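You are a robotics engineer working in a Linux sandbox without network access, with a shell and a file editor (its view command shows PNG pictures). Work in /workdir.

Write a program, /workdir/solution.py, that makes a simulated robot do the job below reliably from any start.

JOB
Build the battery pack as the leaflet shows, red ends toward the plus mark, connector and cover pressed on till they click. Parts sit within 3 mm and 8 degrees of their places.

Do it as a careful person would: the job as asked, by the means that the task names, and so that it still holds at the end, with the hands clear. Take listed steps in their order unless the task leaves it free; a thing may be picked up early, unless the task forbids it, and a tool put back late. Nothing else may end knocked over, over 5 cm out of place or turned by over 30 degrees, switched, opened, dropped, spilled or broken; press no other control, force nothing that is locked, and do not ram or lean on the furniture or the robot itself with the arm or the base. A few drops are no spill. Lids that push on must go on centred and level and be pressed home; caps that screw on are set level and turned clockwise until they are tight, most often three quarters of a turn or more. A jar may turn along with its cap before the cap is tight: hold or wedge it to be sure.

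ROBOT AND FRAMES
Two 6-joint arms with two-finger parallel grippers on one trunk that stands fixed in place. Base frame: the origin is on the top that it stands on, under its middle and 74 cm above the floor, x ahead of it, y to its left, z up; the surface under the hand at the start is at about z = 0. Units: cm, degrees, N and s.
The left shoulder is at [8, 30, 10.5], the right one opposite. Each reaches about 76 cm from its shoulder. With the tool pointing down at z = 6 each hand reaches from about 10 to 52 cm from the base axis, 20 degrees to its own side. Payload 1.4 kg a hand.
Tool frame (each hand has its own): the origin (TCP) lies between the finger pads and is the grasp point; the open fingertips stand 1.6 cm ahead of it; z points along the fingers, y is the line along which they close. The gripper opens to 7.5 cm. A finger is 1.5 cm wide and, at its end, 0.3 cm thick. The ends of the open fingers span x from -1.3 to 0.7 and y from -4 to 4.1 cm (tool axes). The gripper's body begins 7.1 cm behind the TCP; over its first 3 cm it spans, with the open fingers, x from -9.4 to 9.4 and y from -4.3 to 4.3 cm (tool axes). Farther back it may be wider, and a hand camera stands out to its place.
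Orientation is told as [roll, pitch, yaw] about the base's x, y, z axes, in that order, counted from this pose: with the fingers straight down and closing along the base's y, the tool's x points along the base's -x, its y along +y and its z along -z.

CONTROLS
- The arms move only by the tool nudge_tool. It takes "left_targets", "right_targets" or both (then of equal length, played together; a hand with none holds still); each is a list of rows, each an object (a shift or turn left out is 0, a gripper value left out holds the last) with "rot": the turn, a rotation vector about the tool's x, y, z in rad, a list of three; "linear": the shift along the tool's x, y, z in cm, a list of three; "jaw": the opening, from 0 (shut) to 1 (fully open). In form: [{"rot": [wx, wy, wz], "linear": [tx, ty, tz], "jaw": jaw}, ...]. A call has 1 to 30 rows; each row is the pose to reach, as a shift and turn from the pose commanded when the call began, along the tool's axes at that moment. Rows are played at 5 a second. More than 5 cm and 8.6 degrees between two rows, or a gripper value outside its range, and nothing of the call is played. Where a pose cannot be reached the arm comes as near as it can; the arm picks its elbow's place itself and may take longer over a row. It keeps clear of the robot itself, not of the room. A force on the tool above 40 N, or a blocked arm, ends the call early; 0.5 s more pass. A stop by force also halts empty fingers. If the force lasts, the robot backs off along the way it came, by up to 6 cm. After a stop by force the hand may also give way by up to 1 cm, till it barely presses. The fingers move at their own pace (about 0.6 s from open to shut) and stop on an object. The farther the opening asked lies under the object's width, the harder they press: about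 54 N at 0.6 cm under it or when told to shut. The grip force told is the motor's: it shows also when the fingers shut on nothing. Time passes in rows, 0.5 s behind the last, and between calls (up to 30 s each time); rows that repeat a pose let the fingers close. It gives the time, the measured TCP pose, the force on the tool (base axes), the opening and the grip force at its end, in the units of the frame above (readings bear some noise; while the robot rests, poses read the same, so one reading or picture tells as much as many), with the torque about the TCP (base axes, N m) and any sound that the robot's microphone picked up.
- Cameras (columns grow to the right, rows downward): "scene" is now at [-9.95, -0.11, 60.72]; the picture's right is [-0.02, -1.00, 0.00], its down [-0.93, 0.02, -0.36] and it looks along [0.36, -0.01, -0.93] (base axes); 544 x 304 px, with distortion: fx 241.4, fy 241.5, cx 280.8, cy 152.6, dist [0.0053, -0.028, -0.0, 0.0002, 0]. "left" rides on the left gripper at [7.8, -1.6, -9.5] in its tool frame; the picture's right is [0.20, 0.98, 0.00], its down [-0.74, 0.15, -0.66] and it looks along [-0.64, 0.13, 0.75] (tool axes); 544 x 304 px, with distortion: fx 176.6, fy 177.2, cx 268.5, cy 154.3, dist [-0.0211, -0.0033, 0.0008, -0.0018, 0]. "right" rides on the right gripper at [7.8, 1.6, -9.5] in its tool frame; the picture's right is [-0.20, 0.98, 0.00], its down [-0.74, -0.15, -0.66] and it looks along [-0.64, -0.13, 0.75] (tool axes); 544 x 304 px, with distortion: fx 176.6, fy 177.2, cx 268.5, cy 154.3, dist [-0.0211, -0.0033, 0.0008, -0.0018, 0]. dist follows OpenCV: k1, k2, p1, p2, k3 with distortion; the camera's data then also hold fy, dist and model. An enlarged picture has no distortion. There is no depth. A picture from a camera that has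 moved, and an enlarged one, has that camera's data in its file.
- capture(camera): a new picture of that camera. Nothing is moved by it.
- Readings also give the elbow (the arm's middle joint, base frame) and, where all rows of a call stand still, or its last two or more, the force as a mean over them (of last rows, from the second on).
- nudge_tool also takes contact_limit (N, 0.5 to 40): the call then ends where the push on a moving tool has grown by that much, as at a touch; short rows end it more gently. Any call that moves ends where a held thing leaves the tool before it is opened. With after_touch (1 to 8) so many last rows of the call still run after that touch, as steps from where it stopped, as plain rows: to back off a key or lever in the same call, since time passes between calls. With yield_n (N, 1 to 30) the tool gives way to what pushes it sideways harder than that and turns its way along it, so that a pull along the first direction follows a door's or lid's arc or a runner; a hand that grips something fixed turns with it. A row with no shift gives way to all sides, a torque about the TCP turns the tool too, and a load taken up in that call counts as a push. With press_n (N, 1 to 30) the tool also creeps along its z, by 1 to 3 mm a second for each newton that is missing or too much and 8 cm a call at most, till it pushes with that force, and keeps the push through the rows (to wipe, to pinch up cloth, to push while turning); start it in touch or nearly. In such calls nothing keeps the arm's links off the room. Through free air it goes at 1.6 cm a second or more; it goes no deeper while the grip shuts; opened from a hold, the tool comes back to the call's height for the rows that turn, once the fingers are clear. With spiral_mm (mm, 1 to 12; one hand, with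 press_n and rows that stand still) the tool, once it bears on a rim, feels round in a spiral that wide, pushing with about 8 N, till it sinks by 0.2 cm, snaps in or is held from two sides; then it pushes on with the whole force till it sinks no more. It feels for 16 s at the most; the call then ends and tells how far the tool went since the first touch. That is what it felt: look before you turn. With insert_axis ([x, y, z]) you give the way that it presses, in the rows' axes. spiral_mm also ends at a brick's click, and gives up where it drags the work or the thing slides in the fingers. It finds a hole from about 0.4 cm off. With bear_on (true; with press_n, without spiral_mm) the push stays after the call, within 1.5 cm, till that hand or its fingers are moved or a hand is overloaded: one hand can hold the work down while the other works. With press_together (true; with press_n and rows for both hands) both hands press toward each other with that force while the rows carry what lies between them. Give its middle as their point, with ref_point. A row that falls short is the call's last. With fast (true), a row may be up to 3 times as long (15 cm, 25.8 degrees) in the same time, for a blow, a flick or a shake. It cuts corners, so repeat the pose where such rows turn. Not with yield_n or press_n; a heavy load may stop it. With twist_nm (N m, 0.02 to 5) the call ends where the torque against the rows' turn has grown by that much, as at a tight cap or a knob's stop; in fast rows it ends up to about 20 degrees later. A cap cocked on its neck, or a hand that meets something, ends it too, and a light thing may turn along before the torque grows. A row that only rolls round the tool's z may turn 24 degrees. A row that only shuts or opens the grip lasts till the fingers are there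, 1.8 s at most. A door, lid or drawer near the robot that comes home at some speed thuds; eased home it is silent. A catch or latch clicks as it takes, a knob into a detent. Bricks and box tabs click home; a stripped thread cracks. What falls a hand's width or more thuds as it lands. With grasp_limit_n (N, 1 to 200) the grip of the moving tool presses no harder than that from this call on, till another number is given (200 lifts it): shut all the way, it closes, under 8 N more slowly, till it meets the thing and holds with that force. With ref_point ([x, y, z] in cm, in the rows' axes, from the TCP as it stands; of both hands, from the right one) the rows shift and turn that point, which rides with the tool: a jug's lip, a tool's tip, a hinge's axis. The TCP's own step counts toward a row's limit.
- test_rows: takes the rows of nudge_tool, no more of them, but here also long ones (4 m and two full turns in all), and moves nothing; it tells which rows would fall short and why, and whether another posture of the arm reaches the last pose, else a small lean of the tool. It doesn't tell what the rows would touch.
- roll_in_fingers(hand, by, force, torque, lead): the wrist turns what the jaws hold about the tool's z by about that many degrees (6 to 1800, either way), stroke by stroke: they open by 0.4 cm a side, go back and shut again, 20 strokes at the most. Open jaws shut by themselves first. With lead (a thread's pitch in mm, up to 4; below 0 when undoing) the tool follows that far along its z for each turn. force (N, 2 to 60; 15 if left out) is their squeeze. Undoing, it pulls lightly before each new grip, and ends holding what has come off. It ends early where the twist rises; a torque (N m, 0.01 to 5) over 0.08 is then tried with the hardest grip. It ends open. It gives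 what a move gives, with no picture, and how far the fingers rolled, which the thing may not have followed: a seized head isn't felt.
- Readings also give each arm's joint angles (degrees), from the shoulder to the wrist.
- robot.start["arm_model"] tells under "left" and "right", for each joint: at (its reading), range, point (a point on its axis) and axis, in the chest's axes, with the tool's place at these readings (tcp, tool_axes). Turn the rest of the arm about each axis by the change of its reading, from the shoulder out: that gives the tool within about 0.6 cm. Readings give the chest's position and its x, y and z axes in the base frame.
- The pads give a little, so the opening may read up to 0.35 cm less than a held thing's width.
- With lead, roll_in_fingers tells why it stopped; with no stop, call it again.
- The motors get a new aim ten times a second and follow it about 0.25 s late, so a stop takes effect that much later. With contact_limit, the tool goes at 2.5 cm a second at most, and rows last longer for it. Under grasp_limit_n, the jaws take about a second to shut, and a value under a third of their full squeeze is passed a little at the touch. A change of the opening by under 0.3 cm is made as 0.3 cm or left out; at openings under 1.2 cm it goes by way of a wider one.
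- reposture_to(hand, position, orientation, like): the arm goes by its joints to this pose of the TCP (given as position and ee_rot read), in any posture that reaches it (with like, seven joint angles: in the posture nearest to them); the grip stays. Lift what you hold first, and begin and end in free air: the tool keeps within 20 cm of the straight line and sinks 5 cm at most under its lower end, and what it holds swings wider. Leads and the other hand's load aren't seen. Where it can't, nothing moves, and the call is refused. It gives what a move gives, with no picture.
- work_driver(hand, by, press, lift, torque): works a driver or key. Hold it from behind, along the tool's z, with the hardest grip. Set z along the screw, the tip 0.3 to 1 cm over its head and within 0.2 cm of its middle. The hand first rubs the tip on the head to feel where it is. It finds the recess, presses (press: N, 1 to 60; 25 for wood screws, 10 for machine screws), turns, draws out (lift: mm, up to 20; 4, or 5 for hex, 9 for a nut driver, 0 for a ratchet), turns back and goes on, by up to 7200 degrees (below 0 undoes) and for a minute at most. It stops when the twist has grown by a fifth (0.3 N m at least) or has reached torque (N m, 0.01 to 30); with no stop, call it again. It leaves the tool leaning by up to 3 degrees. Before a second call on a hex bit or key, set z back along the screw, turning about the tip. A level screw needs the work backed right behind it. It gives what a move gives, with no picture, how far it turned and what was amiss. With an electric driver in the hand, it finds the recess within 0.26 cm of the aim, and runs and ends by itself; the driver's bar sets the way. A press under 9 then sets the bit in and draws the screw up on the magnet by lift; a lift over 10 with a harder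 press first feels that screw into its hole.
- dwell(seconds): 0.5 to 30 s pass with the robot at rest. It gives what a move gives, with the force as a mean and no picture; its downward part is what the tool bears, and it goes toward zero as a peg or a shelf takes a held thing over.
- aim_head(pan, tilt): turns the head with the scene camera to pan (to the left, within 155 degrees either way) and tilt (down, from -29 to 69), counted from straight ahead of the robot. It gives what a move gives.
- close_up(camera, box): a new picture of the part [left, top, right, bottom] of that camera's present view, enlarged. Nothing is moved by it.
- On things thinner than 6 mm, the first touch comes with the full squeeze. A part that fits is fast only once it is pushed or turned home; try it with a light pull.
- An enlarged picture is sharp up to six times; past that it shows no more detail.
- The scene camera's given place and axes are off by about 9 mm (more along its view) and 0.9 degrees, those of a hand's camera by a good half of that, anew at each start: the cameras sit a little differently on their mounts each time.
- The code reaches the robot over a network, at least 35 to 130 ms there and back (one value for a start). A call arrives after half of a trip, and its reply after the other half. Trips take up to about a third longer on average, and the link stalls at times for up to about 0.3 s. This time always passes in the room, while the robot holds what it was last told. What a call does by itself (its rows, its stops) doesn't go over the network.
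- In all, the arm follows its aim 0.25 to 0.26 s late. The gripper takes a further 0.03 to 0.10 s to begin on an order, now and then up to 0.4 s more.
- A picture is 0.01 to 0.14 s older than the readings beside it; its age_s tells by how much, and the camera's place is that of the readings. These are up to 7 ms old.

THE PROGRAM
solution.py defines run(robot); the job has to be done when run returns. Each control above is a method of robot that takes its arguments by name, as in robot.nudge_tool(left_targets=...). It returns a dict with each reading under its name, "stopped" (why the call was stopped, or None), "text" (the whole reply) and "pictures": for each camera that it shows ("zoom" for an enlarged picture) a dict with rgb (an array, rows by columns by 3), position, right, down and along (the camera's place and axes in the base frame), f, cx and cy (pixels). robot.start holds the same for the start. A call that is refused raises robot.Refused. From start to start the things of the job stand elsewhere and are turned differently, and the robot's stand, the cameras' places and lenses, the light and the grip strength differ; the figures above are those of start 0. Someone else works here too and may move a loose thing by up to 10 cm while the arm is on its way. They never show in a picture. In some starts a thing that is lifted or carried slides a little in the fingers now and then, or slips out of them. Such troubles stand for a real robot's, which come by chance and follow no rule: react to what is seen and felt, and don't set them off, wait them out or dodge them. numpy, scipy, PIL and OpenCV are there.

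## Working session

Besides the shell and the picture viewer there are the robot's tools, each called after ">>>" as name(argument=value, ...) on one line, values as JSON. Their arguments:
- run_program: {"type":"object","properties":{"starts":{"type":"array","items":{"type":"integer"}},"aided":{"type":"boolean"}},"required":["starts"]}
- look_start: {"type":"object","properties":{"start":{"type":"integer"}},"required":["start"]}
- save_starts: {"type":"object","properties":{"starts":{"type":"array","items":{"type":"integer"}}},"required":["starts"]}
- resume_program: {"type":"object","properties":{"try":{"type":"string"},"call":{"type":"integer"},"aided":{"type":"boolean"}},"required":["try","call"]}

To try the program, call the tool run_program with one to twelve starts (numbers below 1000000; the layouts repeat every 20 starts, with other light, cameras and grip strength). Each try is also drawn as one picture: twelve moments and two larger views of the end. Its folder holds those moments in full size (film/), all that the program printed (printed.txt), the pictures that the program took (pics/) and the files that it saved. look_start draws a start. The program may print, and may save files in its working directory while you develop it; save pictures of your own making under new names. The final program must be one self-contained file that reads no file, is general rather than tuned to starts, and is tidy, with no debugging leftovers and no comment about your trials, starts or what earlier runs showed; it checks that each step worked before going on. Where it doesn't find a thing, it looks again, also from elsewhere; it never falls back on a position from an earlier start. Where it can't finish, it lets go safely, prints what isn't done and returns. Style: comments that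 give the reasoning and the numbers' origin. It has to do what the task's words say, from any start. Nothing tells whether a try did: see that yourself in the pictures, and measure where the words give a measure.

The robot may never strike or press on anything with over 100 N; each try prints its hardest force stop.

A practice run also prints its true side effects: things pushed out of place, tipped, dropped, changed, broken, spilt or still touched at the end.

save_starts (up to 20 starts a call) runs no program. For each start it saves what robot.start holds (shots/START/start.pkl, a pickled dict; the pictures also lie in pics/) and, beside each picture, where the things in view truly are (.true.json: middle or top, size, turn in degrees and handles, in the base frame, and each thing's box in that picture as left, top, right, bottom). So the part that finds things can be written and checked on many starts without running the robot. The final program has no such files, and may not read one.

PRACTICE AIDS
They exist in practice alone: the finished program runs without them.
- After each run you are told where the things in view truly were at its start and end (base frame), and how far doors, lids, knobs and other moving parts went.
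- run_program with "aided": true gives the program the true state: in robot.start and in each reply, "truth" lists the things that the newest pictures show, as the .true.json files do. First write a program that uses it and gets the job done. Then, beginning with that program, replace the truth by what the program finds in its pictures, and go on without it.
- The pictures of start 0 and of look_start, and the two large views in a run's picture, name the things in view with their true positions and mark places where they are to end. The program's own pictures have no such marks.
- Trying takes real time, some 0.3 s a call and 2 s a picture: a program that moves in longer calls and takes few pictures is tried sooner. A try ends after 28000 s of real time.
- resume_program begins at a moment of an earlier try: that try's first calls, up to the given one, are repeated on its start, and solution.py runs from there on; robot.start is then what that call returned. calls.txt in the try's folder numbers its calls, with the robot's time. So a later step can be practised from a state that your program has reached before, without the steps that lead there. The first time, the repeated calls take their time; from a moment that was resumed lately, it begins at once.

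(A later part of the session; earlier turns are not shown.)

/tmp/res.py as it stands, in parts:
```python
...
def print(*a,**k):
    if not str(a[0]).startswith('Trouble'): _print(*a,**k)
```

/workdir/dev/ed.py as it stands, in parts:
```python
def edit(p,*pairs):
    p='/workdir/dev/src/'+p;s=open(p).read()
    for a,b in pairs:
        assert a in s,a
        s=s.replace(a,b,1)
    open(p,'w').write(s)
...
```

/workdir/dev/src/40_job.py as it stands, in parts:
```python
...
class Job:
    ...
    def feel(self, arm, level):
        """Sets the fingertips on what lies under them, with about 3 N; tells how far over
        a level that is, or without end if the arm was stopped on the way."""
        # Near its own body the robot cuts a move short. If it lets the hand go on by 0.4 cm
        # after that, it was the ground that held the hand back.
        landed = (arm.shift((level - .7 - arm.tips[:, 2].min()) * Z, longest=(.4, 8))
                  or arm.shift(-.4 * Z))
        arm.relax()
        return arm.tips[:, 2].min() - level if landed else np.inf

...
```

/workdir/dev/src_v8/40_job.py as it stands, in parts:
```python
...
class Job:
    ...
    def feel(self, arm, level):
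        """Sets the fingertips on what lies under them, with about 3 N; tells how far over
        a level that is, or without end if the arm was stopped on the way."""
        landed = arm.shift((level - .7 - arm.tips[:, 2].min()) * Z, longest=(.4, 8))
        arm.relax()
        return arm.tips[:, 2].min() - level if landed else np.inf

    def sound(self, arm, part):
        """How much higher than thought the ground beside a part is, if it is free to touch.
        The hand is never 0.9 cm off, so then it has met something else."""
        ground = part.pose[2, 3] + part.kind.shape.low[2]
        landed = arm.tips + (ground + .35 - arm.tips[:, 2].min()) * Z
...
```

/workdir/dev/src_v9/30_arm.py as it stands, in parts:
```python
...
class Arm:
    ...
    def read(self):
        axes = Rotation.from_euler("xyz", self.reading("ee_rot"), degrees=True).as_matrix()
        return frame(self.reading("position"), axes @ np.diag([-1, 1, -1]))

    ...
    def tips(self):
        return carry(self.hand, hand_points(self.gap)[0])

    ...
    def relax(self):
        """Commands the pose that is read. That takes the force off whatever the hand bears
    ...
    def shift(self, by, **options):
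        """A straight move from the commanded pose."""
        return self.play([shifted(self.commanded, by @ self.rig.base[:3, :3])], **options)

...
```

```bash
cd /workdir && awk -F'[][]' '$2<=125' runs/065_start8019/notes.txt | cut -c1-170 | tail -62; cat dev/calls.py
```

```text
[18]    fit90 calibrate fingers q0.70 n158 [-0.43  0.79  1.4   0.02  0.16 -0.7   0.01]
[18]    fit91 calibrate fingers q0.71 n157 [ 0.    0.    0.01 -0.02  0.03 -0.07  0.01]
[19]    gap 1.5 -> 1.47 0.0
[20]    fit92 calibrate fingers q0.47 n202 [-0.03  0.06  0.04  0.01  0.03  0.18 -0.01]
[20]    fit93 calibrate fingers q0.48 n202 [-0.    0.    0.01  0.02 -0.01  0.1  -0.01]
[23]    fit94 meet_jig jig q0.64 n1015 [-0.18  0.38 -0.15  2.36 -0.22  1.08  0.  ]
[23]    fit95 fitted jig q0.67 n989 [-0.   -0.    0.02  0.01  0.04  0.02  0.  ]
[25]    fit97 fitted jig q0.68 n1027 [ 0.59  0.32  0.18 -0.43  0.46 -0.03 -0.  ]
[27]    fit99 fitted jig q0.71 n1014 [ 0.24 -0.09 -0.07 -0.29  0.23 -0.    0.  ]
[29]    fit101 fitted jig q0.63 n965 [ 0.09  0.13 -0.02 -0.17  0.68 -0.18  0.01]
[33]    fit103 fitted jig q0.63 n875 [-0.05 -0.04 -0.07 -0.1   0.08 -0.11  0.01]
[33]    touch 0.07
[35] meet_jig right t=88
[39]    gap 7.0 -> 7.0 0.1
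[40]    fit105 calibrate fingers q0.97 n179 [-0.4   0.15  0.33 -0.06 -0.22  0.37  0.01]
[40]    fit106 calibrate fingers q0.97 n179 [-0.   -0.    0.   -0.   -0.    0.02  0.01]
[41]    gap 1.5 -> 1.48 0.0
[42]    fit107 calibrate fingers q0.85 n193 [ 0.01  0.   -0.   -0.08 -0.03 -0.3   0.  ]
[42]    fit108 calibrate fingers q0.85 n195 [ 0.02 -0.01 -0.    0.04 -0.04 -0.16  0.01]
[44]    fit109 meet_jig jig q0.74 n1105 [-0.34 -0.97  0.11  4.33 -0.16  3.81  0.01]
[44]    fit110 fitted jig q0.74 n1144 [-0.01 -0.    0.01  0.01  0.01  0.01  0.01]
[48]    fit112 fitted jig q0.75 n1060 [-0.16  0.42 -0.38 -0.85  1.46 -0.47  0.02]
[50]    fit114 fitted jig q0.73 n873 [ 0.09  0.22  0.22  0.06 -0.56 -0.06  0.01]
[52]    fit116 fitted jig q0.75 n1133 [-0.32  0.1  -0.09  0.04  0.15  0.23  0.01]
[56]    fit118 fitted jig q0.73 n1107 [-0.12  0.09 -0.04  0.21 -0.1   0.08  0.01]
[56]    touch -0.02
[58] plan right board [-31.36  -7.78   0.9 ] grasp [-2.7   0.    1.78] [ 0.  0. -1.] seat [2.4 0.  2.1]
[58] pick right board t=133
[60]    identify board [(0.39, -31.6, -7.6), (0.25, -30.0, -8.7)]
[60]    sighted [0.81, 0.82] [-0.26  0.15  0.    0.06  0.08  0.69]
[63]    last board q0.78 n144 [ 0.03  0.    0.   -0.04 -0.06 -0.21]
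[64]    ! nudge_tool right hand out of reach, approached as far as the arm can: row 5 (row 5: the arm would meet the robot's body; short by 0.6 cm and 0.0 degrees)
[66]    sound 0.84
[69]    gap 0 -> 0.39 56.0
[70]    load q0.78 [ 0.17  0.03 -0.   -0.    0.   -0.49] 
[71] place right board t=154
[73]    fit138 fitted jig q0.90 n961 [ 0.08 -0.1  -0.07 -0.06  0.11 -0.12  0.01]
[73]    load q0.53 [-0.01  0.   -0.    0.   -0.   -0.  ] 
[73]    miss [0.01 0.09 2.04]
[75]    fit142 fitted jig q0.85 n928 [ 0.02  0.02 -0.03  0.04  0.02 -0.03  0.01]
[75]    load q0.36 [-0.01 -0.   -0.   -0.   -0.   -0.01] 
[75]    miss [0.02 0.04 0.14]
[79] left [-0.1  -0.25  0.45  0.08 -0.29 -0.13] 0 0
[81]    fit146 fitted jig q0.86 n900 [-0.11  0.01  0.08  0.02  0.01 -0.03  0.01]
[81]    load q0.37 [ 0.01 -0.   -0.    0.   -0.    0.  ] 
[81]    miss [0.04 0.21 0.41]
[86] left [ 0.03 -0.19  0.39  0.15 -0.72 -0.11] 0 0
[88]    fit150 fitted jig q0.85 n904 [-0.07  0.07  0.02  0.   -0.03  0.19  0.01]
[88]    load q0.37 [-0.01  0.   -0.   -0.    0.    0.  ] 
[88]    miss [0.08 0.07 0.32]
[96] left [ 0.08 -0.21  0.38  0.24 -0.8  -0.21] -0.14 0
[98]    fit154 fitted jig q0.86 n907 [ 0.08 -0.04 -0.03 -0.02  0.08 -0.12  0.01]
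[98]    load q0.36 [-0.01  0.   -0.   -0.    0.    0.  ] 
[98]    miss [0.03 0.28 0.27]
[105] left [-0.05  0.12  0.67  0.27 -0.5  -0.28] 0.14 0
[107]    fit158 fitted jig q0.85 n921 [-0.08  0.06  0.04  0.   -0.    0.15  0.01]
[107]    load q0.32 [ 0.01  0.   -0.    0.   -0.   -0.01] 
[107]    miss [0.13 0.07 0.3 ]
[117] left [-0.01  0.13  0.61  0.56 -0.98 -0.06] 0 0.16
[119]    fit162 fitted jig q0.85 n917 [ 0.1  -0.14 -0.04  0.02  0.02 -0.28  0.01]
[119]    load q0.39 [-0.01  0.   -0.    0.   -0.   -0.02] 
[119]    miss [0.27 0.16 0.25]
import sys,pickle,glob,numpy as np
np.set_printoptions(precision=2,suppress=True,linewidth=200)
C=pickle.load(open(sorted(glob.glob('/workdir/runs/%s*'%sys.argv[1]))[0]+'/calls.pkl','rb'))
for i in range(int(sys.argv[2]),int(sys.argv[3])+1):
    n,k,r=C[i-1]
    if n!='nudge_tool': continue
    h=[s for s in('left','right') if s+'_targets' in k][0];T=k[h+'_targets']
    print(i,len(T),np.array(T[-1]['linear']),np.degrees(T[-1]['rot']),'->',r[h+'_position'],r[h+'_ee_rot'],'F',r[h+'_wrist_force'],'g',r[h+'_finger_gap'],r[h+'_joint angles'] if len(sys.argv)>4 else '','STOP' if r['stopped'] else '')
```

```bash
cd /workdir && python3 dev/calls.py 065_start8019 61 71 | cut -c1-200; cat dev/src/30_arm.py
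```

```text
61 2 [-0.3  0.   0. ] [-0.02 -0.1  -0.69] -> [2.27, -13.87, 7.24] [0.6, -1.9, 144.8] F [1.6, -1.4, -0.5] g 2.69  
62 6 [ 0.1  -0.06  3.41] [ 0. -0. -0.] -> [2.17, -13.6, 4.04] [0.4, -2.2, 144.7] F [-0.5, -0.8, 0.9] g 2.69  
64 8 [ 0.12 -0.03  3.13] [-0. -0. -0.] -> [2.11, -13.59, 2.63] [0.4, -2.2, 144.7] F [-0.3, 0.6, 0.1] g 2.69  
66 1 [ 0.02 -0.    0.4 ] [0. 0. 0.] -> [2.05, -13.52, 2.44] [0.4, -2.3, 144.8] F [-0.1, 1.2, 0.1] g 2.69  
67 3 [ 0.69  0.12 -1.1 ] [-0.21  0.09 -0.22] -> [2.65, -14.2, 3.22] [0.5, -2.0, 144.7] F [-0.9, -0.4, -0.1] g 2.69  
68 2 [-0.11 -0.07 -0.2 ] [-0.08 -0.15 -0.23] -> [2.64, -14.01, 3.41] [0.7, -2.3, 145.1] F [0.0, -0.5, -1.1] g 2.69  
69 2 [-0.  0.  0.] [-0. -0. -0.] -> [2.65, -13.99, 3.47] [0.7, -2.3, 145.1] F [0.4, -1.0, 0.1] g 0.39  
71 4 [-0.16  0.05 -3.97] [-0. -0. -0.] -> [2.66, -14.02, 7.37] [0.8, -2.2, 145.2] F [0.6, -1.4, -1.1] g 0.39  


# -------------------------------------------------------------------------------- arms

JOINTS = [0, 1, 3, 4, 5, 6]         # the third of the seven readings belongs to no joint
FULL_GAP, WIDE = 7.5, 7.2
# Joints 2 to 5 with the hand pointing down, 12 cm up and 24 or 15 cm from the arm's base.
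DRAWN_IN = np.array([[2.6, 103, 74.3, 90], [-17.2, 120.3, 76.9, 90]])
PARKED = np.r_[-65, DRAWN_IN[0], 0]         # swung outward, clear of the head's view


def skew(vectors):
    return np.cross(np.eye(3), vectors[..., None, :])


class Linkage:
    """An arm's joints as the robot reads them. Works on whole stacks of poses."""

    def __init__(self, start, side):
        model, chest = start["arm_model"][side], start["chest position"]
        self.at, self.range, self.points, axes = (
            np.array(model[key])[JOINTS] for key in ("at", "range", "point", "axis"))
        self.points, self.axes = self.points + chest, unit(axes)
        self.tool = frame(np.add(model["tcp"], chest),
                          Rotation.from_matrix(np.transpose(model["tool_axes"])).as_matrix())

    def forward(self, joints):
        """The tool's poses, and their shift and turn for a degree of each joint."""
        change = np.radians(joints - self.at)[..., None, None]
        cross = skew(self.axes)
        links = np.tile(np.eye(4), joints.shape + (1, 1))
        links[..., :3, :3] += np.sin(change) * cross + (1 - np.cos(change)) * (cross @ cross)
        links[..., :3, 3] = self.points - (links[..., :3, :3] @ self.points[..., None])[..., 0]
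        for i in range(1, 6):
            links[:, i] = links[:, i - 1] @ links[:, i]
        poses = links[:, 5] @ self.tool
        axes = (links[..., :3, :3] @ self.axes[..., None])[..., 0]
        points = (links[..., :3, :3] @ self.points[..., None])[..., 0] + links[..., :3, 3]
        shifts = np.radians(np.cross(axes, poses[:, None, :3, 3] - points))
        return poses, np.concatenate([shifts, axes], 2).transpose(0, 2, 1)

    def inverse(self, goals):
        """Joint angles for the goals, and the degrees left to the nearest joint's end
        (below 0 where a goal is out of reach)."""
        offset = goals[:, :2, 3] - self.points[0, :2]
        bearing = np.degrees(np.arctan2(offset[:, 1], offset[:, 0]))
        yaw = np.degrees(np.arctan2(-goals[:, 0, 1], goals[:, 1, 1]))
        joints = np.tile([0., 25, 85, 60, 90, 0], (len(goals), 1))
        sense = np.sign(self.axes[0, 2])        # the left arm is the right one's mirror image
        joints[:, 0], joints[:, 5] = sense * bearing, sense * ((bearing - yaw + 180) % 360 - 180)
        weight = np.array([1, 1, 1, .3, .3, .3])        # a degree counts as 3 mm
        for _ in range(25):
            poses, jacobian = self.forward(joints)
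            miss, jacobian = between(poses, goals) * weight, jacobian * weight[:, None]
            back = jacobian.transpose(0, 2, 1)
            step = np.linalg.solve(back @ jacobian + 1e-4 * np.eye(6), back @ miss[..., None])
            step = step[..., 0] / np.maximum(1, np.abs(step).max(1) / 15)
            joints = np.clip(joints + step, *self.range.T)
            if np.abs(step).max() < 1e-3:
                break
        room = np.minimum(joints - self.range[:, 0], self.range[:, 1] - joints).min(1)
        return joints, np.where(norm(miss, axis=1) < .02, room, -1)


class Arm:
    """One arm: where its hand truly is, and how to bring it somewhere."""

    # What the readings may be off by: the base's place, each joint's zero, the hand's seat
    # on the wrist, and the sag of the three lifting joints for 30 cm of reach.
    DOUBT = np.r_[1.5, 1.5, .2, 1.5, 1, 1.5, 3, 2.5, 2.5, .4, .4, .3, .7, .7, 1, .5, .5, .5]
    PLAY = np.array([.07, .07, .07, .15, .15, .15])         # left over by the gears' play

    def __init__(self, rig, side):
        self.rig, self.side = rig, side
        self.linkage = Linkage(rig.readings, side)
        self.commanded = self.read
        self.mount = inv(self.read) @ camera_pose(rig.readings["pictures"][side])
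        self.stiffness, self.evidence = np.diag(1 / self.DOUBT ** 2), np.zeros(len(self.DOUBT))
        self.last_joints, self.last_rest = self.joints, np.zeros(6)
        self.load = self.grip = None        # the held part, and its pose in the tool frame
        self.met_jig = False

    # -- readings

    def reading(self, name):
        return self.rig.readings[f"{self.side}_{name}"]

    @property
    def read(self):
        axes = Rotation.from_euler("xyz", self.reading("ee_rot"), degrees=True).as_matrix()
        return frame(self.reading("position"), axes @ np.diag([-1, 1, -1]))

    @property
    def joints(self):
        return np.array(self.reading("joint angles"))[JOINTS]

    @property
    def gap(self):
        return self.reading("finger_gap")

    def grips(self, width):
        """The pads give by up to 0.35 cm, and empty fingers shut to nothing."""
        return max(width - .4, .05) < self.gap < width + .25

    def unload(self):
        """Gives the held part, as lying where the hand has it now."""
        part, self.load = self.load, None
        part.pose = self.hand @ self.grip
        return part

    # -- from readings to the truth and back

    def error_terms(self, joints):
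        poses, jacobian = self.linkage.forward(joints)
        seat = np.zeros_like(jacobian)
        seat[:, :3, :3] = seat[:, 3:, 3:] = poses[:, :3, :3]
        reach = norm(poses[:, :2, 3] - self.linkage.points[0, :2], axis=1)[:, None, None]
        base = np.broadcast_to(np.eye(6, 3), (len(joints), 6, 3))
        return np.concatenate([base, jacobian, seat, jacobian[..., 1:4] * (reach / 30 - 1)], 2)

    def error(self, joints):
        """Shift and turn from the read to the true hand. What the fitted terms left
        unexplained at the last look still holds nearby."""
        near = np.exp(-.5 * np.sum(((joints - self.last_joints) / 15) ** 2, 1))
        fitted = np.linalg.solve(self.stiffness, self.evidence)
        return self.error_terms(joints) @ fitted + near[:, None] * self.last_rest

    def learn(self, true_hand):
        """Takes in where a look at the jig has shown the hand to be."""
        joints = self.joints[None]
        terms, seen = self.error_terms(joints)[0], between(self.read, inv(self.rig.base) @ true_hand)
        # A second look from the same posture tells nothing new about the terms.
        if not self.evidence.any() or norm(joints - self.last_joints) > 6:
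            self.stiffness += terms.T @ (terms / self.PLAY[:, None] ** 2)
            self.evidence += terms.T @ (seen / self.PLAY ** 2)
        self.last_joints = joints[0]
        self.last_rest = seen - terms @ np.linalg.solve(self.stiffness, self.evidence)

    def move_origin(self, by):
        """Takes in that the TCP lies elsewhere than thought, seen from the hand's camera."""
        self.mount = frame(-by) @ self.mount
        self.evidence += self.stiffness[:, 9:12] @ by       # the terms of the hand's seat

    @property
    def hand(self):
        return self.rig.base @ moved(self.read, self.error(self.joints[None])[0])

    @property
    def fingers(self):
        return fingers_shape(round(max(self.gap, 0), 2)), self.hand

    @property
    def tips(self):
        return carry(self.hand, hand_points(self.gap)[0])

    @property
    def limbs(self):
        """The arm's rough bulk, for what it hides from the head's camera."""
        wrist = carry(self.read, np.array([[-4.4, 0, -24], [-2, 0, -2]]))
        ends = [self.linkage.points[1], np.array(self.reading("elbow")), *wrist]
        return Shape([rod(a, b, 7) for a, b in zip(ends, ends[1:])]), self.rig.base

    def look(self, points=None, zoom=1.):
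        return self.rig.look(self.side, self.hand @ self.mount, points, zoom)

    def hands_at(self, joints):
        return self.rig.base @ moved(self.linkage.forward(joints)[0], self.error(joints))

    def solve(self, hands):
        """Readings, joint angles and room to the joints' ends with the hand at these poses."""
        readings = goals = inv(self.rig.base) @ hands
        joints, room = self.linkage.inverse(goals)
        for _ in range(2):
            readings = moved(goals, -self.error(joints))
            joints, room = self.linkage.inverse(readings)
        return readings, joints, room

    # -- moving

    def rows(self, poses, longest=(4.5, 8)):
        """Poses on straight lines from the commanded pose through the given ones."""
        rows = [self.commanded]
        for pose in poses:
            start, step = rows[-1], between(rows[-1], pose)
            count = int(np.ceil(max(norm(step[:3]) / longest[0], norm(step[3:]) / longest[1], 1)))
            rows += [moved(start, step * (i + 1) / count) for i in range(count)]
        return rows[1:]

    def targets(self, rows, gap=None):
        jaw = {} if gap is None else {"jaw": float(np.clip(gap / FULL_GAP, 0, 1))}
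        steps = between(np.eye(4), inv(self.commanded) @ np.array(rows))
        return {f"{self.side}_targets": [
            {"linear": step[:3].tolist(), "rot": np.radians(step[3:]).tolist(), **jaw}
            for step in steps]}

    def play(self, poses, gap=None, longest=(4.5, 8)):
        """Commands read poses; true if nothing stopped the arm short of the last one."""
        rows = self.rows(poses, longest)
        while rows:
            batch, rows = rows[:30], rows[30:]
            reply = self.rig.call("nudge_tool", **self.targets(batch, gap))
            stopped = reply["stopped"] or "as far as the arm can" in reply["text"]
            self.commanded = batch[-1]
            if stopped:
                self.relax()
            if self.load and gap is None and not self.grips(self.load.kind.span(inv(self.grip))):
                part = self.unload()
                raise Trouble(f"the {part.kind.name} has slipped out of the fingers", part)
            if stopped:
                return False
        return True

    def relax(self):
        """Commands the pose that is read. That takes the force off whatever the hand bears
        on; and after a press or a stop it is the only way to know the command again."""
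        self.commanded = self.read
        try:
            self.rig.call("reposture_to", hand=self.side, position=self.reading("position"),
                          orientation=self.reading("ee_rot"), like=self.reading("joint angles"))
        except self.rig.robot.Refused:
            pass

    def set_gap(self, gap):
        """A stop by force halts the fingers as well, so then they are told again."""
        for _ in range(3):
            if self.play([self.commanded] * 2, gap):
                return

    def shift(self, by, **options):
        """A straight move from the commanded pose."""
        return self.play([shifted(self.commanded, by @ self.rig.base[:3, :3])], **options)

    def trim(self, hand, tolerance=.05):
        """Brings the hand exactly to a pose nearby.

        A joint sticks up to 0.5 degrees short of its aim and then jumps, so the aim is
        moved on by most of what is missing till the readings agree.
        """
        goal = self.solve(hand[None])[0][0]
        lead = between(goal, self.commanded)
        for attempt in range(7):
            miss = between(self.read, goal)
            if norm(miss[:2]) < tolerance and abs(miss[2]) < .18 and norm(miss[3:]) < .45:
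                break
            lead = np.clip(lead + .7 * miss, -.6, .6) if attempt or norm(miss[:3]) < .6 else 0 * miss
            if not self.play([moved(goal, lead)] * 2, longest=(.8, 4)):
                raise Trouble("the hand was stopped short of its place")
        note("   trimmed", between(self.read, goal)) if norm(between(self.read, goal)[:3]) > .25 else 0
        if norm(between(self.read, goal)[:3]) > .7:
            self.relax()
            raise Trouble("something holds the hand off its place")


class Rig:
    """The robot: its calls, its newest readings and its cameras."""

    def __init__(self, robot):
        self.robot, self.readings = robot, dict(robot.start)
        self.cameras = robot.start["pictures"]
        self.tints = {name: table_colour(picture) for name, picture in self.cameras.items()}
        self.base, self.latched = HERE, False
        # A picture that shows too little can leave the sums without a solution: a ValueError.
        self.mishaps = Trouble, robot.Refused, ValueError
        self.arms = [Arm(self, side) for side in ("left", "right")]

    def partner(self, arm):
        return self.arms[1 - self.arms.index(arm)]

    def call(self, name, **arguments):
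        reply = getattr(self.robot, name)(**arguments)
        self.readings.update(reply)
        # A catch snaps as it takes and pops as it lets go.
        for sound in re.findall("snap|click|pop", "".join(re.findall("heard:.*", reply["text"]))):
            self.latched = sound != "pop"
        return reply

    def look(self, camera, pose=None, points=None, zoom=1.):
        """A view from the camera at this pose, enlarged round the points (or all over)."""
        wide = self.cameras[camera]
        size = np.array(wide["rgb"].shape[1::-1], float)
        low, high, extent = np.zeros(2), size, size / zoom
        boxes = [[*low, *high]] if points is None and zoom > 1 else []
        if points is not None:
            local = carry(inv(pose), points)
            flat = np.clip(local[:, :2] / np.maximum(local[:, 2:], .1), -1.8, 1.8)
            flat *= 1 + wide["dist"][0] * np.sum(flat ** 2, 1, keepdims=True)
            pixels = np.clip(wide["f"] * flat + (wide["cx"], wide["cy"]), 0, size)
            low, high = pixels.min(0), pixels.max(0)
        # As few tiles as cover it, overlapping by a twentieth.
        count = np.ceil(np.maximum((high - low) / extent - .05, .01) / .95 - 1e-6).astype(int)
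        places = [(a + b) / 2 + (np.arange(n) - (n - 1) / 2) * .95 * e - e / 2
                  for a, b, n, e in zip(low, high, count, extent)]
        for corner in itertools.product(*places):
            corner = np.clip(corner, 0, size - extent)
            boxes.append([*corner, *(corner + extent)])
        tiles = [self.call("close_up", camera=camera, box=list(map(float, box)))["pictures"]["zoom"]
                 for box in boxes]
        picture = stitched(tiles)
        pixels = picture["rgb"][::5, ::5].reshape(-1, 3) / self.tints[camera]
        bare = pixels[(norm(chroma(pixels), axis=1) < .06) & (pixels[:, 1] > .7), 1]
        level = np.percentile(bare, 65) if len(bare) > len(pixels) / 20 else 1.2
        return View(picture, self.tints[camera] * level,
                    self.base @ camera_pose(tiles[0]) if pose is None else pose)
```

```bash
cd /workdir && for d in runs/05[6-9]_* runs/06*_*; do grep -A2 "! nudge_tool" $d/notes.txt | grep -B2 "sound" | sed "s|^|$(basename $d) |" | cut -c1-200; done | sed 's/nudge_tool//; s/hand out of reach, approached as far as the arm can//' | head -60; grep -h "short by" runs/*/notes.txt | grep -o "short by [0-9.]* cm" | sort | uniq -c | head -12
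```

```text
060_start6180 [67]    !  left : row 8 (row 8: the arm would meet the robot's body; short by 0.5 cm and 0.0 degrees)
060_start6180 [69]    sound inf
061_start7000 --
061_start7000 [85]    !  left : row 8 (row 8: the arm would meet the robot's body; short by 0.5 cm and 0.0 degrees)
061_start7000 [87]    sound inf
062_start7059 [65]    !  right : row 4 (row 4: the arm would meet the robot's body; short by 0.7 cm and 0.0 degrees)
062_start7059 [66]    !  right : row 1 (row 1: the arm would meet the robot's body; short by 0.4 cm and 0.0 degrees)
062_start7059 [66]    sound inf
062_start7060 [512]    !  the left forearm leant on something, up to 6 N
062_start7060 [513]    ! reposture_to the left forearm leant on something, up to 6 N
062_start7060 [513]    sound 0.82
063_start7111 [93]    !  left : row 7 (row 7: the arm would meet the robot's body; short by 0.5 cm and 0.0 degrees)
063_start7111 [96]    sound 0.45
065_start8019 [64]    !  right : row 5 (row 5: the arm would meet the robot's body; short by 0.6 cm and 0.0 degrees)
065_start8019 [66]    sound 0.84
      5 short by 0.3 cm
     11 short by 0.4 cm
     11 short by 0.5 cm
      7 short by 0.6 cm
      5 short by 0.7 cm
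      3 short by 0.8 cm
      6 short by 0.9 cm
      1 short by 1.0 cm
      3 short by 1.1 cm
      2 short by 1.2 cm
      7 short by 1.3 cm
     24 short by 1.4 cm
```

```bash
cd /workdir && grep -h " sound " runs/05[6-9]_*/notes.txt runs/06*_*/notes.txt | awk '{print $NF}' | python3 -c "
import sys,numpy as np
a=np.array([float(x) for x in sys.stdin]);print(len(a),np.isinf(a).sum());a=a[np.isfinite(a)]
print(np.percentile(a,[0,1,5,25,50,75,95,99,100]).round(2));print(np.sort(a)[-25:])"
```

```text
1414 3
[-0.6  -0.29 -0.19 -0.04  0.06  0.18  0.42  0.62  0.91]
[0.55 0.56 0.56 0.57 0.57 0.58 0.59 0.59 0.61 0.62 0.62 0.62 0.63 0.63
 0.63 0.64 0.65 0.66 0.66 0.66 0.72 0.73 0.82 0.84 0.91]
```

```bash
cd /workdir && python3 dev/calls.py 063_start7111 92 98 | cut -c1-200; awk -F'[][]' '$2>=85 && $2<=125' runs/063_start7111/notes.txt | cut -c1-150 | grep -v fitted | head -30
```

```text
93 7 [-0.44 -0.09  2.71] [-0. -0. -0.] -> [19.63, -18.51, 2.98] [2.5, 9.3, 178.8] F [0.0, 8.1, 1.2] g 2.58  
95 1 [-0.06 -0.02  0.39] [-0.  0. -0.] -> [19.71, -18.53, 3.07] [3.0, 9.4, 178.9] F [0.7, -3.3, 3.2] g 2.55  
97 3 [ 0.52  0.02 -0.96] [ 0.85 -0.26  0.23] -> [19.94, -18.53, 4.14] [2.3, 9.3, 178.9] F [-0.9, 5.3, -1.8] g 2.55  
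98 2 [ 0.08 -0.02  0.04] [ 0.11 -0.11  0.17] -> [20.06, -18.49, 4.2] [2.2, 9.0, 178.4] F [-0.6, 3.3, -0.1] g 2.55  
[86]    identify blue plate [(0.53, -12.5, -17.1)]
[86]    sighted [0.88, 0.88] [ -0.08  -0.25   0.     0.53   0.03 179.97]
[92]    last blue plate q0.56 n106 [-0.2   0.08  0.    0.01  0.14 -0.18]
[93]    ! nudge_tool left hand out of reach, approached as far as the arm can: row 7 (row 7: the arm would meet the robot's body; short by 0.5 cm and 
[96]    sound 0.45
[99]    gap 0 -> 0.31 60.0
[100]    load q0.44 [ 0.09 -0.02 -0.   -0.01 -0.01  0.5 ] 
[101] place left blue plate t=184
[104]    load q0.50 [-0.02  0.01  0.   -0.    0.   -0.01] 
[104]    miss [0.17 0.04 1.97]
[107]    load q0.47 [-0.    0.    0.   -0.    0.   -0.01] 
[107]    miss [0.02 0.11 0.05]
[115] left [-0.42  0.07  0.93 -0.29  0.56  0.15] 0 0
[117]    load q0.52 [-0.  0.  0. -0.  0. -0.] 
[117]    miss [0.35 0.09 0.19]
```

```bash
cd /workdir && cp -r dev/src dev/src_v10 && python3 - <<'E'
exec(open('/workdir/dev/ed.py').read())
edit('40_job.py',('''        # Near its own body the robot cuts a move short. If it lets the hand go on by 0.4 cm
        # after that, it was the ground that held the hand back.
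        landed = (arm.shift((level - .7 - arm.tips[:, 2].min()) * Z, longest=(.4, 8))
                  or arm.shift(-.4 * Z))
        arm.relax()
''','''        landed = arm.shift((level - .7 - arm.tips[:, 2].min()) * Z, longest=(.4, 8))
        if not landed:
            # Near its own body the robot cuts a move short. If it allows one more small step
            # and the hand doesn't follow, it was the ground that held the hand back.
            height = arm.read[2, 3]
            landed = arm.shift(-.4 * Z) and height - arm.read[2, 3] < .1
        arm.relax()
'''))
E
cat dev/src/20_vision.py dev/src/25_search.py | head -330
```

```text
# ------------------------------------------------------------------- fitting to pictures

def camera_pose(picture):
    """The pose of a camera in the base frame, as the robot reads it."""
    axes = np.array([picture[k] for k in ("right", "down", "along")]).T
    return frame(picture["position"], Rotation.from_matrix(axes).as_matrix())


def chroma(colour):
    """Red-green and yellow-blue content, whatever the brightness."""
    r, g, b = np.moveaxis(colour, -1, 0)
    return np.stack([r - g, (r + g) / 2 - b], -1) / ((r + g + b)[..., None] / 3 + .08)


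def contrast(step):
    """A colour step with its brightness counted down: shadows change that the most."""
    return step - .5 * step.mean(-1, keepdims=True)


def table_colour(picture):
    """The table fills most of any wide picture, so the commonest bright colour is its own."""
    pixels = picture["rgb"][::3, ::3].reshape(-1, 3).astype(float)
    pixels = pixels[pixels.sum(1) > np.percentile(pixels.sum(1), 40)]
    colour, tints = np.median(pixels, 0), chroma(pixels / 255)
    for width in (.15, .08, .04, .04):
        colour = np.median(pixels[norm(tints - chroma(colour / 255), axis=1) < width], 0)
    return colour


def lens(picture):
    return np.array([[picture["f"], 0, picture["cx"]], [0, picture["f"], picture["cy"]], [0, 0, 1]])


def stitched(tiles):
    """Enlarged pictures joined into one. Each has its own exposure, so each is made as
    bright as those before it where they overlap."""
    f = max(tile["f"] for tile in tiles)
    corners = np.array([inv(lens(tile)) @ (u, v, 1) for tile in tiles
                        for u, v in ((0, 0), np.subtract(tile["rgb"].shape[1::-1], 1))])[:, :2] * f
    cx, cy = -corners.min(0)
    size = tuple(np.ptp(corners, axis=0).astype(int) + 1)
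    joined = {"f": f, "cx": cx, "cy": cy, "rgb": np.zeros((*size[::-1], 3), np.float32)}
    for tile in tiles:
        warp, rgb = (lens(joined) @ inv(lens(tile)))[:2], tile["rgb"].astype(np.float32)
        inside = cv2.warpAffine(np.ones(rgb.shape[:2]), warp, size, flags=cv2.INTER_NEAREST) > 0
        new = cv2.warpAffine(rgb, warp, size, flags=cv2.INTER_CUBIC, borderMode=cv2.BORDER_REPLICATE)
        new, old = new[inside], joined["rgb"][inside]
        fair = (np.maximum(new, old).max(1) < 250) & (np.minimum(new, old).max(1) > 10)
        joined["rgb"][inside] = new * (old[fair].sum() + 1) / (new[fair].sum() + 1)
    return joined


class View:
    """One picture without distortion, its colours divided by the table's."""

    def __init__(self, picture, white, pose):
        self.f, self.centre = picture["f"], np.array([picture["cx"], picture["cy"]])
        self.image = (picture["rgb"] / white).astype(np.float32)
        self.size = np.array(self.image.shape[1::-1])
        self.pose = pose

    @property
    def eye(self):
        return self.pose[:3, 3]

    def rays(self, pixels):
        local = np.concatenate([(pixels - self.centre) / self.f, np.ones_like(pixels[..., :1])], -1)
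        return unit(local) @ self.pose[:3, :3].T

    def project(self, points):
        local = carry(inv(self.pose), points)
        return self.f * local[..., :2] / np.maximum(local[..., 2:], 1e-3) + self.centre

    def shows(self, pixels, margin=2):
        return ((pixels > margin) & (pixels < self.size - 1 - margin)).all(-1)

    def sample(self, pixels, blur=.7):
        image = cv2.GaussianBlur(self.image, (0, 0), blur)
        pixels = pixels.astype(np.float32)
        return cv2.remap(image, pixels[..., 0], pixels[..., 1], cv2.INTER_LINEAR,
                         borderMode=cv2.BORDER_REPLICATE)


def cast_all(things, eye, rays):
    """Distance and colour at which rays first meet any of the (shape, pose) pairs."""
    depth, colour = np.full(len(rays), np.inf), np.ones((len(rays), 3))
    for shape, pose in things:
        d, c, normal = shape.cast(pose, eye, rays)
        colour[d < depth] = lit(c, normal)[d < depth]
        depth = np.minimum(depth, d)
    return depth, colour


def outline(shape, pose, view, others, spacing):
    """Points on the edges that the view should show.

    Gives the points, the edge's normal in the picture, the colours expected before and
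    behind the edge along that normal, and whether it is a crease between two seen faces.
    """
    eye = view.eye
    ends, normals = carry(pose, shape.edges[:, :2]), shape.edges[:, 2:] @ pose[:3, :3].T
    facing = np.einsum("eki,ei->ek", normals, unit(eye - ends.mean(1)))
    order = np.argsort(-facing, axis=1)
    normals = np.take_along_axis(normals, order[..., None], 1)
    crease = facing.min(1) > 0
    smooth = shape.edge_plain | (np.sum(normals[:, 0] * normals[:, 1], 1) > .9)
    wanted = (facing.max(1) > 0) & ~(crease & smooth)
    along = ends[:, 1] - ends[:, 0]
    sight = ends.mean(1) - eye
    pixels = view.f * norm(np.cross(along, unit(sight)), axis=1) / norm(sight, axis=1)
    count = np.where(wanted & (pixels > 1.5), np.clip(np.round(pixels / spacing), 1, 200), 0)
    count = count.astype(int)
    e = np.repeat(np.arange(len(count)), count)
    share = (np.arange(len(e)) - np.repeat(np.cumsum(count) - count, count) + .5) / count[e]
    points = ends[e, 0] + along[e] * share[:, None]
    seen = view.shows(view.project(points))
    e, points = e[seen], points[seen]
    front, back, along, crease = normals[e, 0], normals[e, 1], unit(along[e]), crease[e]
    # 'out' leads across the line of sight, away from the face that is turned to the camera.
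    out = unit(np.cross(points - eye, along))
    out *= np.sign(np.sum(out * (back - front * np.sum(front * back, 1)[:, None]), 1))[:, None]
    bulge = np.where(crease[:, None], unit(front + back), out)
    points = points + shape.edge_radius[e, None] * (bulge - front - back)
    distance = norm(points - eye, axis=1)
    rays = unit(points + out * (distance / view.f * .7)[:, None] - eye)
    depth, behind = cast_all(others, eye, rays)
    own_depth, *own = shape.cast(pose, eye, rays, skip=shape.owner[e])
    behind = np.where((own_depth < depth)[:, None], lit(*own, rays, behind), behind)
    shown = np.where(shape.edge_print[e, None], pose[:3, 2], front)     # a print has no sides
    before = lit(shape.edge_colour[e], shown, rays, behind)
    behind[crease] = lit(shape.edge_colour[e], back, rays, behind)[crease]
    seen = np.minimum(depth, own_depth) > distance * (1 - 3 / view.f) - .02
    seen &= norm(behind - before, axis=1) > .12 * norm(behind + before, axis=1) / 2
    tangent = unit(view.project(points + .01 * along) - view.project(points))
    normal = tangent[:, ::-1] * (1, -1)
    side = np.sum(normal * (view.project(points + .01 * out) - view.project(points)), 1)
    return [a[seen] for a in (points, normal * np.sign(side)[:, None], before, behind, crease)]


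def edge_candidates(view, pixels, normal, before, behind, reach):
    """Places along each normal (in pixels) where the picture has the expected colour step,
    each with a score from 0 to 1."""
    step = max(1., reach / 14)
    offsets = step * np.arange(-np.ceil(reach / step) - 3, np.ceil(reach / step) + 3.5)
    line = pixels[:, None] + normal[:, None] * offsets[:, None]
    aside = normal[:, None, ::-1] * (1.5, -1.5)
    strips = view.sample(np.vstack([line - aside, line, line + aside]), .7 * step)
    profile = strips.reshape(3, *line.shape[:2], 3).mean(0)
    rise = contrast(profile[:, 2:] - profile[:, :-2])
    strength = norm(rise, axis=2)
    low, mid, high = strength[:, 1:-3], strength[:, 2:-2], strength[:, 3:-1]
    place = offsets[3:-3] + step * .5 * (low - high) / np.minimum(low - 2 * mid + high, -1e-6)
    agree = np.einsum("nki,ni->nk", unit(rise[:, 2:-2]), unit(contrast(behind - before)))
    # Under 0.012 a step is grain; from 0.05 on (a tenth of the case's grey) it is sure.
    score = ((mid >= low) & (mid > high)) * np.clip((mid - .012) / .04, 0, 1)
    score *= np.clip(agree, 0, 1) ** 3 * view.shows(line[:, 3:-3], 1)
    for side, colour in ((profile[:, 1:-5], before), (profile[:, 5:-1], behind)):
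        expected = chroma(colour)[:, None]
        score *= np.exp(-.5 * (norm(chroma(side) - expected, axis=2)
                               / (.25 + .3 * norm(expected, axis=2))) ** 2)
    best = np.argsort(-score, axis=1)[:, :6]
    return np.take_along_axis(place, best, 1), np.take_along_axis(score, best, 1)


class Fit:
    """The pose of a shape in some views, found from a guess that may be off by `spread`.

    spread holds three shifts and three turns, in and about the pivot pose. `quality` is the
    share of the expected edges that were found.
    Blur and glare swell an outline, which would make a thin part seem much nearer; so that
    swelling is a seventh unknown.
    """

    def __init__(self, shape, guess, views, others, spread, pivot=None, reaches=(10, 4, 2.5)):
        self.pivot = frame(guess[:3, 3]) if pivot is None else pivot
        self.spread = np.append(spread, .02)
        self.step, self.pose = np.zeros(7), guess
        for stage, reach in enumerate(reaches):
            found = [self.measure(shape, view, others, reach) for view in views]
            found = [f for f in found if f]
            if not found:
                self.quality = 0.
                return
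            lever, place, score = (np.vstack(column) for column in zip(*found))
            self.solve(lever, place, score, reach, search=stage == 0 and reach > 5)
            self.pose = displaced(self.step[:6], self.pivot) @ guess

    def measure(self, shape, view, others, reach):
        """For each edge point: its pixels per unit of step, and its candidates."""
        points, normal, before, behind, crease = outline(shape, self.pose, view, others, 4 + reach / 5)
        if len(points) < 4:
            return None
        pixels = view.project(points)
        pivot = self.pivot @ frame(self.step[:3])
        lever = [np.sum((view.project(carry(displaced(1e-3 * axis, pivot), points)) - pixels)
                        * normal, 1) * 1e3 for axis in np.eye(6)]
        lever.append(~crease * view.f / norm(points - view.eye, axis=1))
        pixels = pixels + normal * (lever[6] * self.step[6])[:, None]
        return np.array(lever).T, *edge_candidates(view, pixels, normal, before, behind, reach)

    def solve(self, lever, place, score, reach, search):
        """Pulls the edges to their candidates, ever more narrowly."""
        prior = np.diag(1 / self.spread ** 2)
        # Neighbouring points share their errors, so many of them count for little more.
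        worth = min(1., 150 / len(lever))

        def pull(step, width):
            miss = place - (lever @ step)[:, None]
            weight = score * np.exp(-.5 * (miss / width) ** 2)
            return miss, weight, weight.sum(1)

        def merit(step, width):
            total = self.step + step
            return worth * np.log(.1 + pull(step, width)[2]).sum() - .5 * total @ prior @ total

        def settle(step, widths):
            for width in widths:
                miss, weight, total = pull(step, width)
                trust = worth * total / (total + .1) / max(width / 2, .4) ** 2
                stiffness = lever.T @ (lever * trust[:, None]) + prior
                aim = (weight * miss).sum(1) / (total + 1e-9)
                step = step + np.linalg.solve(
                    stiffness, lever.T @ (trust * aim) - prior @ (self.step + step))
            return step

        last = max(.7, reach / 8)
        starts = [(np.zeros(7), reach / 2)]
        if search:      # a likely wrong neighbour is ruled out by trying many starting poses
            trials = np.random.default_rng(0).normal(size=(400, 7)) * self.spread
            ranked = sorted(trials, key=lambda trial: -merit(trial, reach / 5))
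            starts += [(trial, reach / 4) for trial in ranked[:8]]
        results = [settle(step, np.geomspace(width, last, 10)) for step, width in starts]
        step = max(results, key=lambda result: merit(result, last))
        self.step = self.step + step
        self.quality = np.mean(pull(step, max(last, 1.))[2] > .15)



# ------------------------------------------------------------------- searching pictures

TABLE_GRID = np.moveaxis(np.mgrid[-30:16, -40:41, :1][..., 0], 0, -1).astype(float)


def ramp(value, nought, one):
    return np.clip((value - nought) / (one - nought), 0, 1)


class Search:
    """Finds things in a view by their colours, wherever they rest on the supports."""

    def __init__(self, view, supports):
        self.view, self.supports, self.maps = view, supports, {}
        self.open = (view.image.max(2) > 0).astype(np.float32)
        image = cv2.GaussianBlur(view.image, (0, 0), .7)
        self.tint = chroma(image)
        # The light falls off in shadows and toward the picture's rim, so brightness is taken
        # from the table and the mats nearby. In blue they are alike and white stands out most.
        small = cv2.resize(image, None, fx=1 / 8, fy=1 / 8, interpolation=cv2.INTER_AREA)
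        ground = np.min([norm(chroma(small) - chroma(np.array(c)), axis=2) for c in (TABLE, PINK)], 0)
        bare = ((ground < .06) & (small[..., 2] > .55)).astype(np.float32)
        sums = [cv2.GaussianBlur(a, (0, 0), view.f / 100) + 1e-3 for a in (bare * small[..., 2], bare)]
        self.bright = image[..., 2] / cv2.resize(sums[0] / sums[1], tuple(view.size))

    def hide(self, things):
        """Leaves out the parts of the picture that known things cover."""
        for shape, pose in things:
            for solid in shape.bulk:
                pixels = self.view.project(carry(pose, solid.corners))
                if np.abs(pixels).max() < 1e4:      # all of it is in front of the camera
                    cv2.fillConvexPoly(self.open, cv2.convexHull(np.round(pixels).astype(np.int32)), 0)

    def likeness(self, colour):
        """From 0 to 1 for each pixel. Thin things mix with their ground, so half the
        colour's strength is enough where the hue is right."""
        if colour not in self.maps:
            wanted = chroma(np.array(colour, np.float32))
            if norm(wanted) > .2:
                share = self.tint @ wanted / (wanted @ wanted)
                aside = self.tint @ (wanted[::-1] * (1, -1)) / (wanted @ wanted)
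                alike = ramp(share, .25, .55) * np.exp(-(aside / np.maximum(share, .25) / .35) ** 2)
            else:
                bright, shade = self.bright, (.62, .48) if colour[1] < .5 else (1.08, 1.18)
                if colour == WHITE:
                    # A plate is 1.8 cm wide at most; what is wider is paper, or table in a lamp's light.
                    wide = np.ones(2 * [int(2.7 * self.view.f / self.view.eye[2])])
                    bright = bright / np.maximum(cv2.morphologyEx(bright, cv2.MORPH_OPEN, wide), 1)
                alike = ramp(norm(self.tint - wanted, axis=2), .3, .15) * ramp(bright, *shade)
            self.maps[colour] = alike.astype(np.float32)
        return self.maps[colour]

    def match(self, colour, points):
        """How like the colour the points look, and whether they can be seen at all."""
        pixels = self.view.project(points).astype(np.float32)
        return [cv2.remap(image, pixels, None, cv2.INTER_LINEAR)
                for image in (self.likeness(colour), self.open)]

    def score(self, shape, key, poses, thinning=1):
        """For each pose: the area that has its expected colour, less what fails to and
        what spills over the outline; and the same as a share of the whole."""
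        points, normals, colours, area = shape.skin
        normals = normals[::thinning] @ poses[:, :3, :3].transpose(0, 2, 1)
        points, colours = carry(poses, points[::thinning]), colours[::thinning]
        facing = np.einsum("nki,ni->nk", normals, unit(self.view.eye - poses[:, :3, 3]))
        right = whole = 1e-6
        for colour in set(map(tuple, colours)) - {STEEL, DARK, OCHRE}:      # mirrors and fine lines
            own = (colours == colour).all(1)
            weight = np.maximum(facing[:, own], 0) * area * thinning
            if colour == WHITE:         # it shows grey but on upward faces
                weight *= normals[:, own, 2] > .7
            alike, seen = self.match(colour, points[:, own])
            right = right + (weight * seen * alike).sum(1)
            whole = whole + (weight * (.3 + .7 * seen)).sum(1)
        # Of two points over each other beside the thing, one lies outside its outline.
        steps = [s for s in itertools.product(np.linspace(-1, 1, 5), repeat=2) if 1 in np.abs(s)]
        middle, half = (shape.low + shape.high) / 2, shape.size / 2 + (.45, .45, 0)
        rings = [middle + np.insert(steps, 2, level, 1) * half for level in (-1, 1)]
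        spill = np.minimum(*[np.multiply(*self.match(key, carry(poses, ring))) for ring in rings])
        share = right / whole - .7 * spill.mean(1)
        return whole * (share - .35), share

    def climb(self, shape, key, pose, second=None):
        """The best pose near a rough one, by random steps that take after the best ones.
        With a search of a second view, its height and tilt are sought, too."""
        def judged(poses, thinning=1):
            return np.mean([s.score(shape, key, poses, thinning) for s in (self, second) if s], 0)

        random, length = np.random.default_rng(0), shape.size[0]
        free = np.eye(6) if second else np.eye(6)[[0, 1, 5]]
        spread = .2 + length / 8, .2 + min(shape.size[1:]) / 8, .5, 20, 60 / length, 60 / length
```

```bash
cd /workdir && cat dev/src/20_vision.py dev/src/25_search.py | tail -n +331
```

```text
        scatter = np.diag(free @ spread) ** 2
        for thinning in (3,) * 7 + (1,) * 3:
            steps = random.multivariate_normal(np.zeros(len(free)), scatter, 16 * len(free))
            merit = judged(pose @ moved(HERE, steps @ free), thinning)[0]
            best = steps[np.argsort(-merit)[:len(steps) // 6]]
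            pose = pose @ moved(HERE, best.mean(0) @ free)
            scatter = .3 * scatter + .7 * best.T @ best / len(best)
        return *np.ravel(judged(pose[None])), pose

    def rested(self, shape, poses):
        """Poses moved along the line of sight till they rest on what lies under their middle."""
        middles = poses[:, :3, 3]
        under = np.max([np.where(s.clearance(p, middles * (1, 1, 0)) < .01, 2 * p[2, 3], 0)
                        for s, p in self.supports], 0)
        rays = middles - self.view.eye
        return shifted(poses, rays * ((under - shape.low[2] - middles[:, 2]) / rays[:, 2])[:, None])

    def find(self, shape, key, region):
        """Upright poses and their shares, the best first. key is the colour that gives the
        thing away; region tells which places are worth a look."""
        random, eye = np.random.default_rng(0), self.view.eye
        pixels = random.permutation(np.argwhere(self.likeness(key) * self.open > .5))[:40000]
        rays = self.view.rays(pixels[:, ::-1].astype(float))
        rays = rays[rays[:, 2] < -.15]
        ground = eye + rays * cast_all(self.supports, eye, rays)[0][:, None]
        worth = region(ground)
        rays, ground = rays[worth], ground[worth]
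        if not len(rays):
            return []
        # Each square centimetre that shows the colour gets the same number of guesses.
        _, square, count = np.unique(np.round(ground[:, :2]), axis=0, return_inverse=True,
                                     return_counts=True)
        pick = random.choice(len(rays), int(np.clip(150 * len(count), 3000, 20000)),
                             p=1 / count[square.ravel()] / len(count))
        rays, ground = rays[pick], ground[pick]
        # A guess puts a point of the thing's top on a pixel's ray, at any turn.
        points, normals, colours, _ = shape.skin
        marks = points[(colours == key).all(1) & (normals[:, 2] > .5)]
        marks = marks[random.integers(len(marks), size=len(pick))]
        height = ground[:, 2] + marks[:, 2] - shape.low[2]
        poses = (frame(eye + rays * ((height - eye[2]) / rays[:, 2])[:, None])
                 @ turn(random.uniform(0, 360, (len(pick), 1)) * Z) @ frame(-marks))
        poses = self.rested(shape, poses)
        merit = np.concatenate([self.score(shape, key, batch, 7)[1]
                                for batch in np.array_split(poses, len(poses) // 3000 + 1)])
        merit[merit < max(.15, merit.max() / 2)] = -np.inf
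        found, best = [], []
        while merit.max() > -np.inf and len(found) < 30:
            pose = poses[merit.argmax()]
            apart = norm(poses[:, :3, 3] - pose[:3, 3], axis=1) / shape.size[0]
            merit[(apart < 1 / 3) & (poses[:, :3, 0] @ pose[:3, 0] > .7)] = -np.inf
            merit[apart < 1.5] -= .05       # so that one cluttered spot doesn't use up all tries
            found.append(self.climb(shape, key, pose))
        for _, share, pose in sorted(found, key=lambda f: -f[0]):
            if share > .3 and all(shape.clearance(other, carry(pose, points[::10])).mean() > .5
                                  for other, _ in best):
                best.append((self.rested(shape, pose[None])[0], share))
        return sorted(best, key=lambda b: -b[1])

    def patches(self, mask, height, bridged):
        """Outlines of the large areas in a mask, as they would lie at a height."""
        mask = (mask * self.open).astype(np.uint8)
        bridged = int(bridged * self.view.f / norm(self.view.eye))
        for operation, size in ((cv2.MORPH_OPEN, 5), (cv2.MORPH_CLOSE, bridged)):
            mask = cv2.morphologyEx(mask, operation, np.ones((size, size)))
        for contour in cv2.findContours(mask, cv2.RETR_EXTERNAL, cv2.CHAIN_APPROX_NONE)[0]:
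            rays = self.view.rays(contour[:, 0].astype(float))
            yield (self.view.eye + rays * (height - self.view.eye[2]) / rays[:, 2:])[:, :2]

    def clearings(self, points):
        """How far each point of a 1 cm grid on the table lies from all that isn't bare table."""
        bare = (norm(self.tint, axis=2) < .07) & (self.bright > .75) & (self.bright < 1.12)
        bare = cv2.erode(cv2.medianBlur((bare * self.open).astype(np.uint8), 3), np.ones((7, 7)))
        seen = cv2.remap(bare, self.view.project(points).astype(np.float32), None, cv2.INTER_NEAREST)
        return cv2.distanceTransform(np.pad(seen, 1), cv2.DIST_L2, 5)[1:-1, 1:-1]

    def pads(self):
        """The pink mats that parts lie on, as boxes half a centimetre high."""
        for points in self.patches(self.likeness(PINK) > .6, .4, 3):
            middle, size, yaw = cv2.minAreaRect(points.astype(np.float32))
            if min(size) > 2 and max(size) > 8:
                yield Shape([centred((*size, .5), PINK)]), frame((*middle, .25)) @ turn(yaw * Z)

    def leaflets(self):
        """Keep-out wedges for the white boards that stand behind the work. They are at least
        42 cm wide and 26 high and lean back by 30 degrees or more; their white begins 0.7 cm
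        off the foot. Paper is bluer than the table next to it by 0.04 to 0.09."""
        tint = cv2.GaussianBlur(self.tint, (0, 0), 1.5)
        behind = self.view.project(TABLE_GRID[TABLE_GRID[:, 0, 0] > 0]).astype(np.float32)
        table = cv2.remap(tint, behind, None, cv2.INTER_NEAREST)
        tint -= np.median(table[norm(table, axis=2) < .08], 0)
        wedges = []
        # Under a blue lamp the table can pass for paper, too; so more is asked, step by step.
        for blue, bright in ((.028, .97), (.04, 1.05), (.055, 1.1), (.07, 1.15)):
            paper = (np.abs(tint[..., 0]) < .1) & (tint[..., 1] < -blue) & (self.bright > bright)
            for points in self.patches(paper, 0, 1):
                foot = np.percentile(points[:, 0], 2) - .7
                sides = points[points[:, 0] < foot + 12, 1]
                if foot > JIG.high[0] and np.ptp(points[:, 0]) > 20 and not any(
                        wedge.low[1] < sides.mean() < wedge.high[1] for wedge, _ in wedges):
                    margin = 6 + max(42 - np.ptp(sides), 0)     # the rest may lie to either side
                    corners = [(foot + x, y, z) for y in (sides.min() - margin, sides.max() + margin)
                               for x, z in ((0, 0), (12, 26), (30, 26), (30, 0))]
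                    wedges.append((Shape([Solid(corners, PAPER)]), HERE))
        return wedges
```

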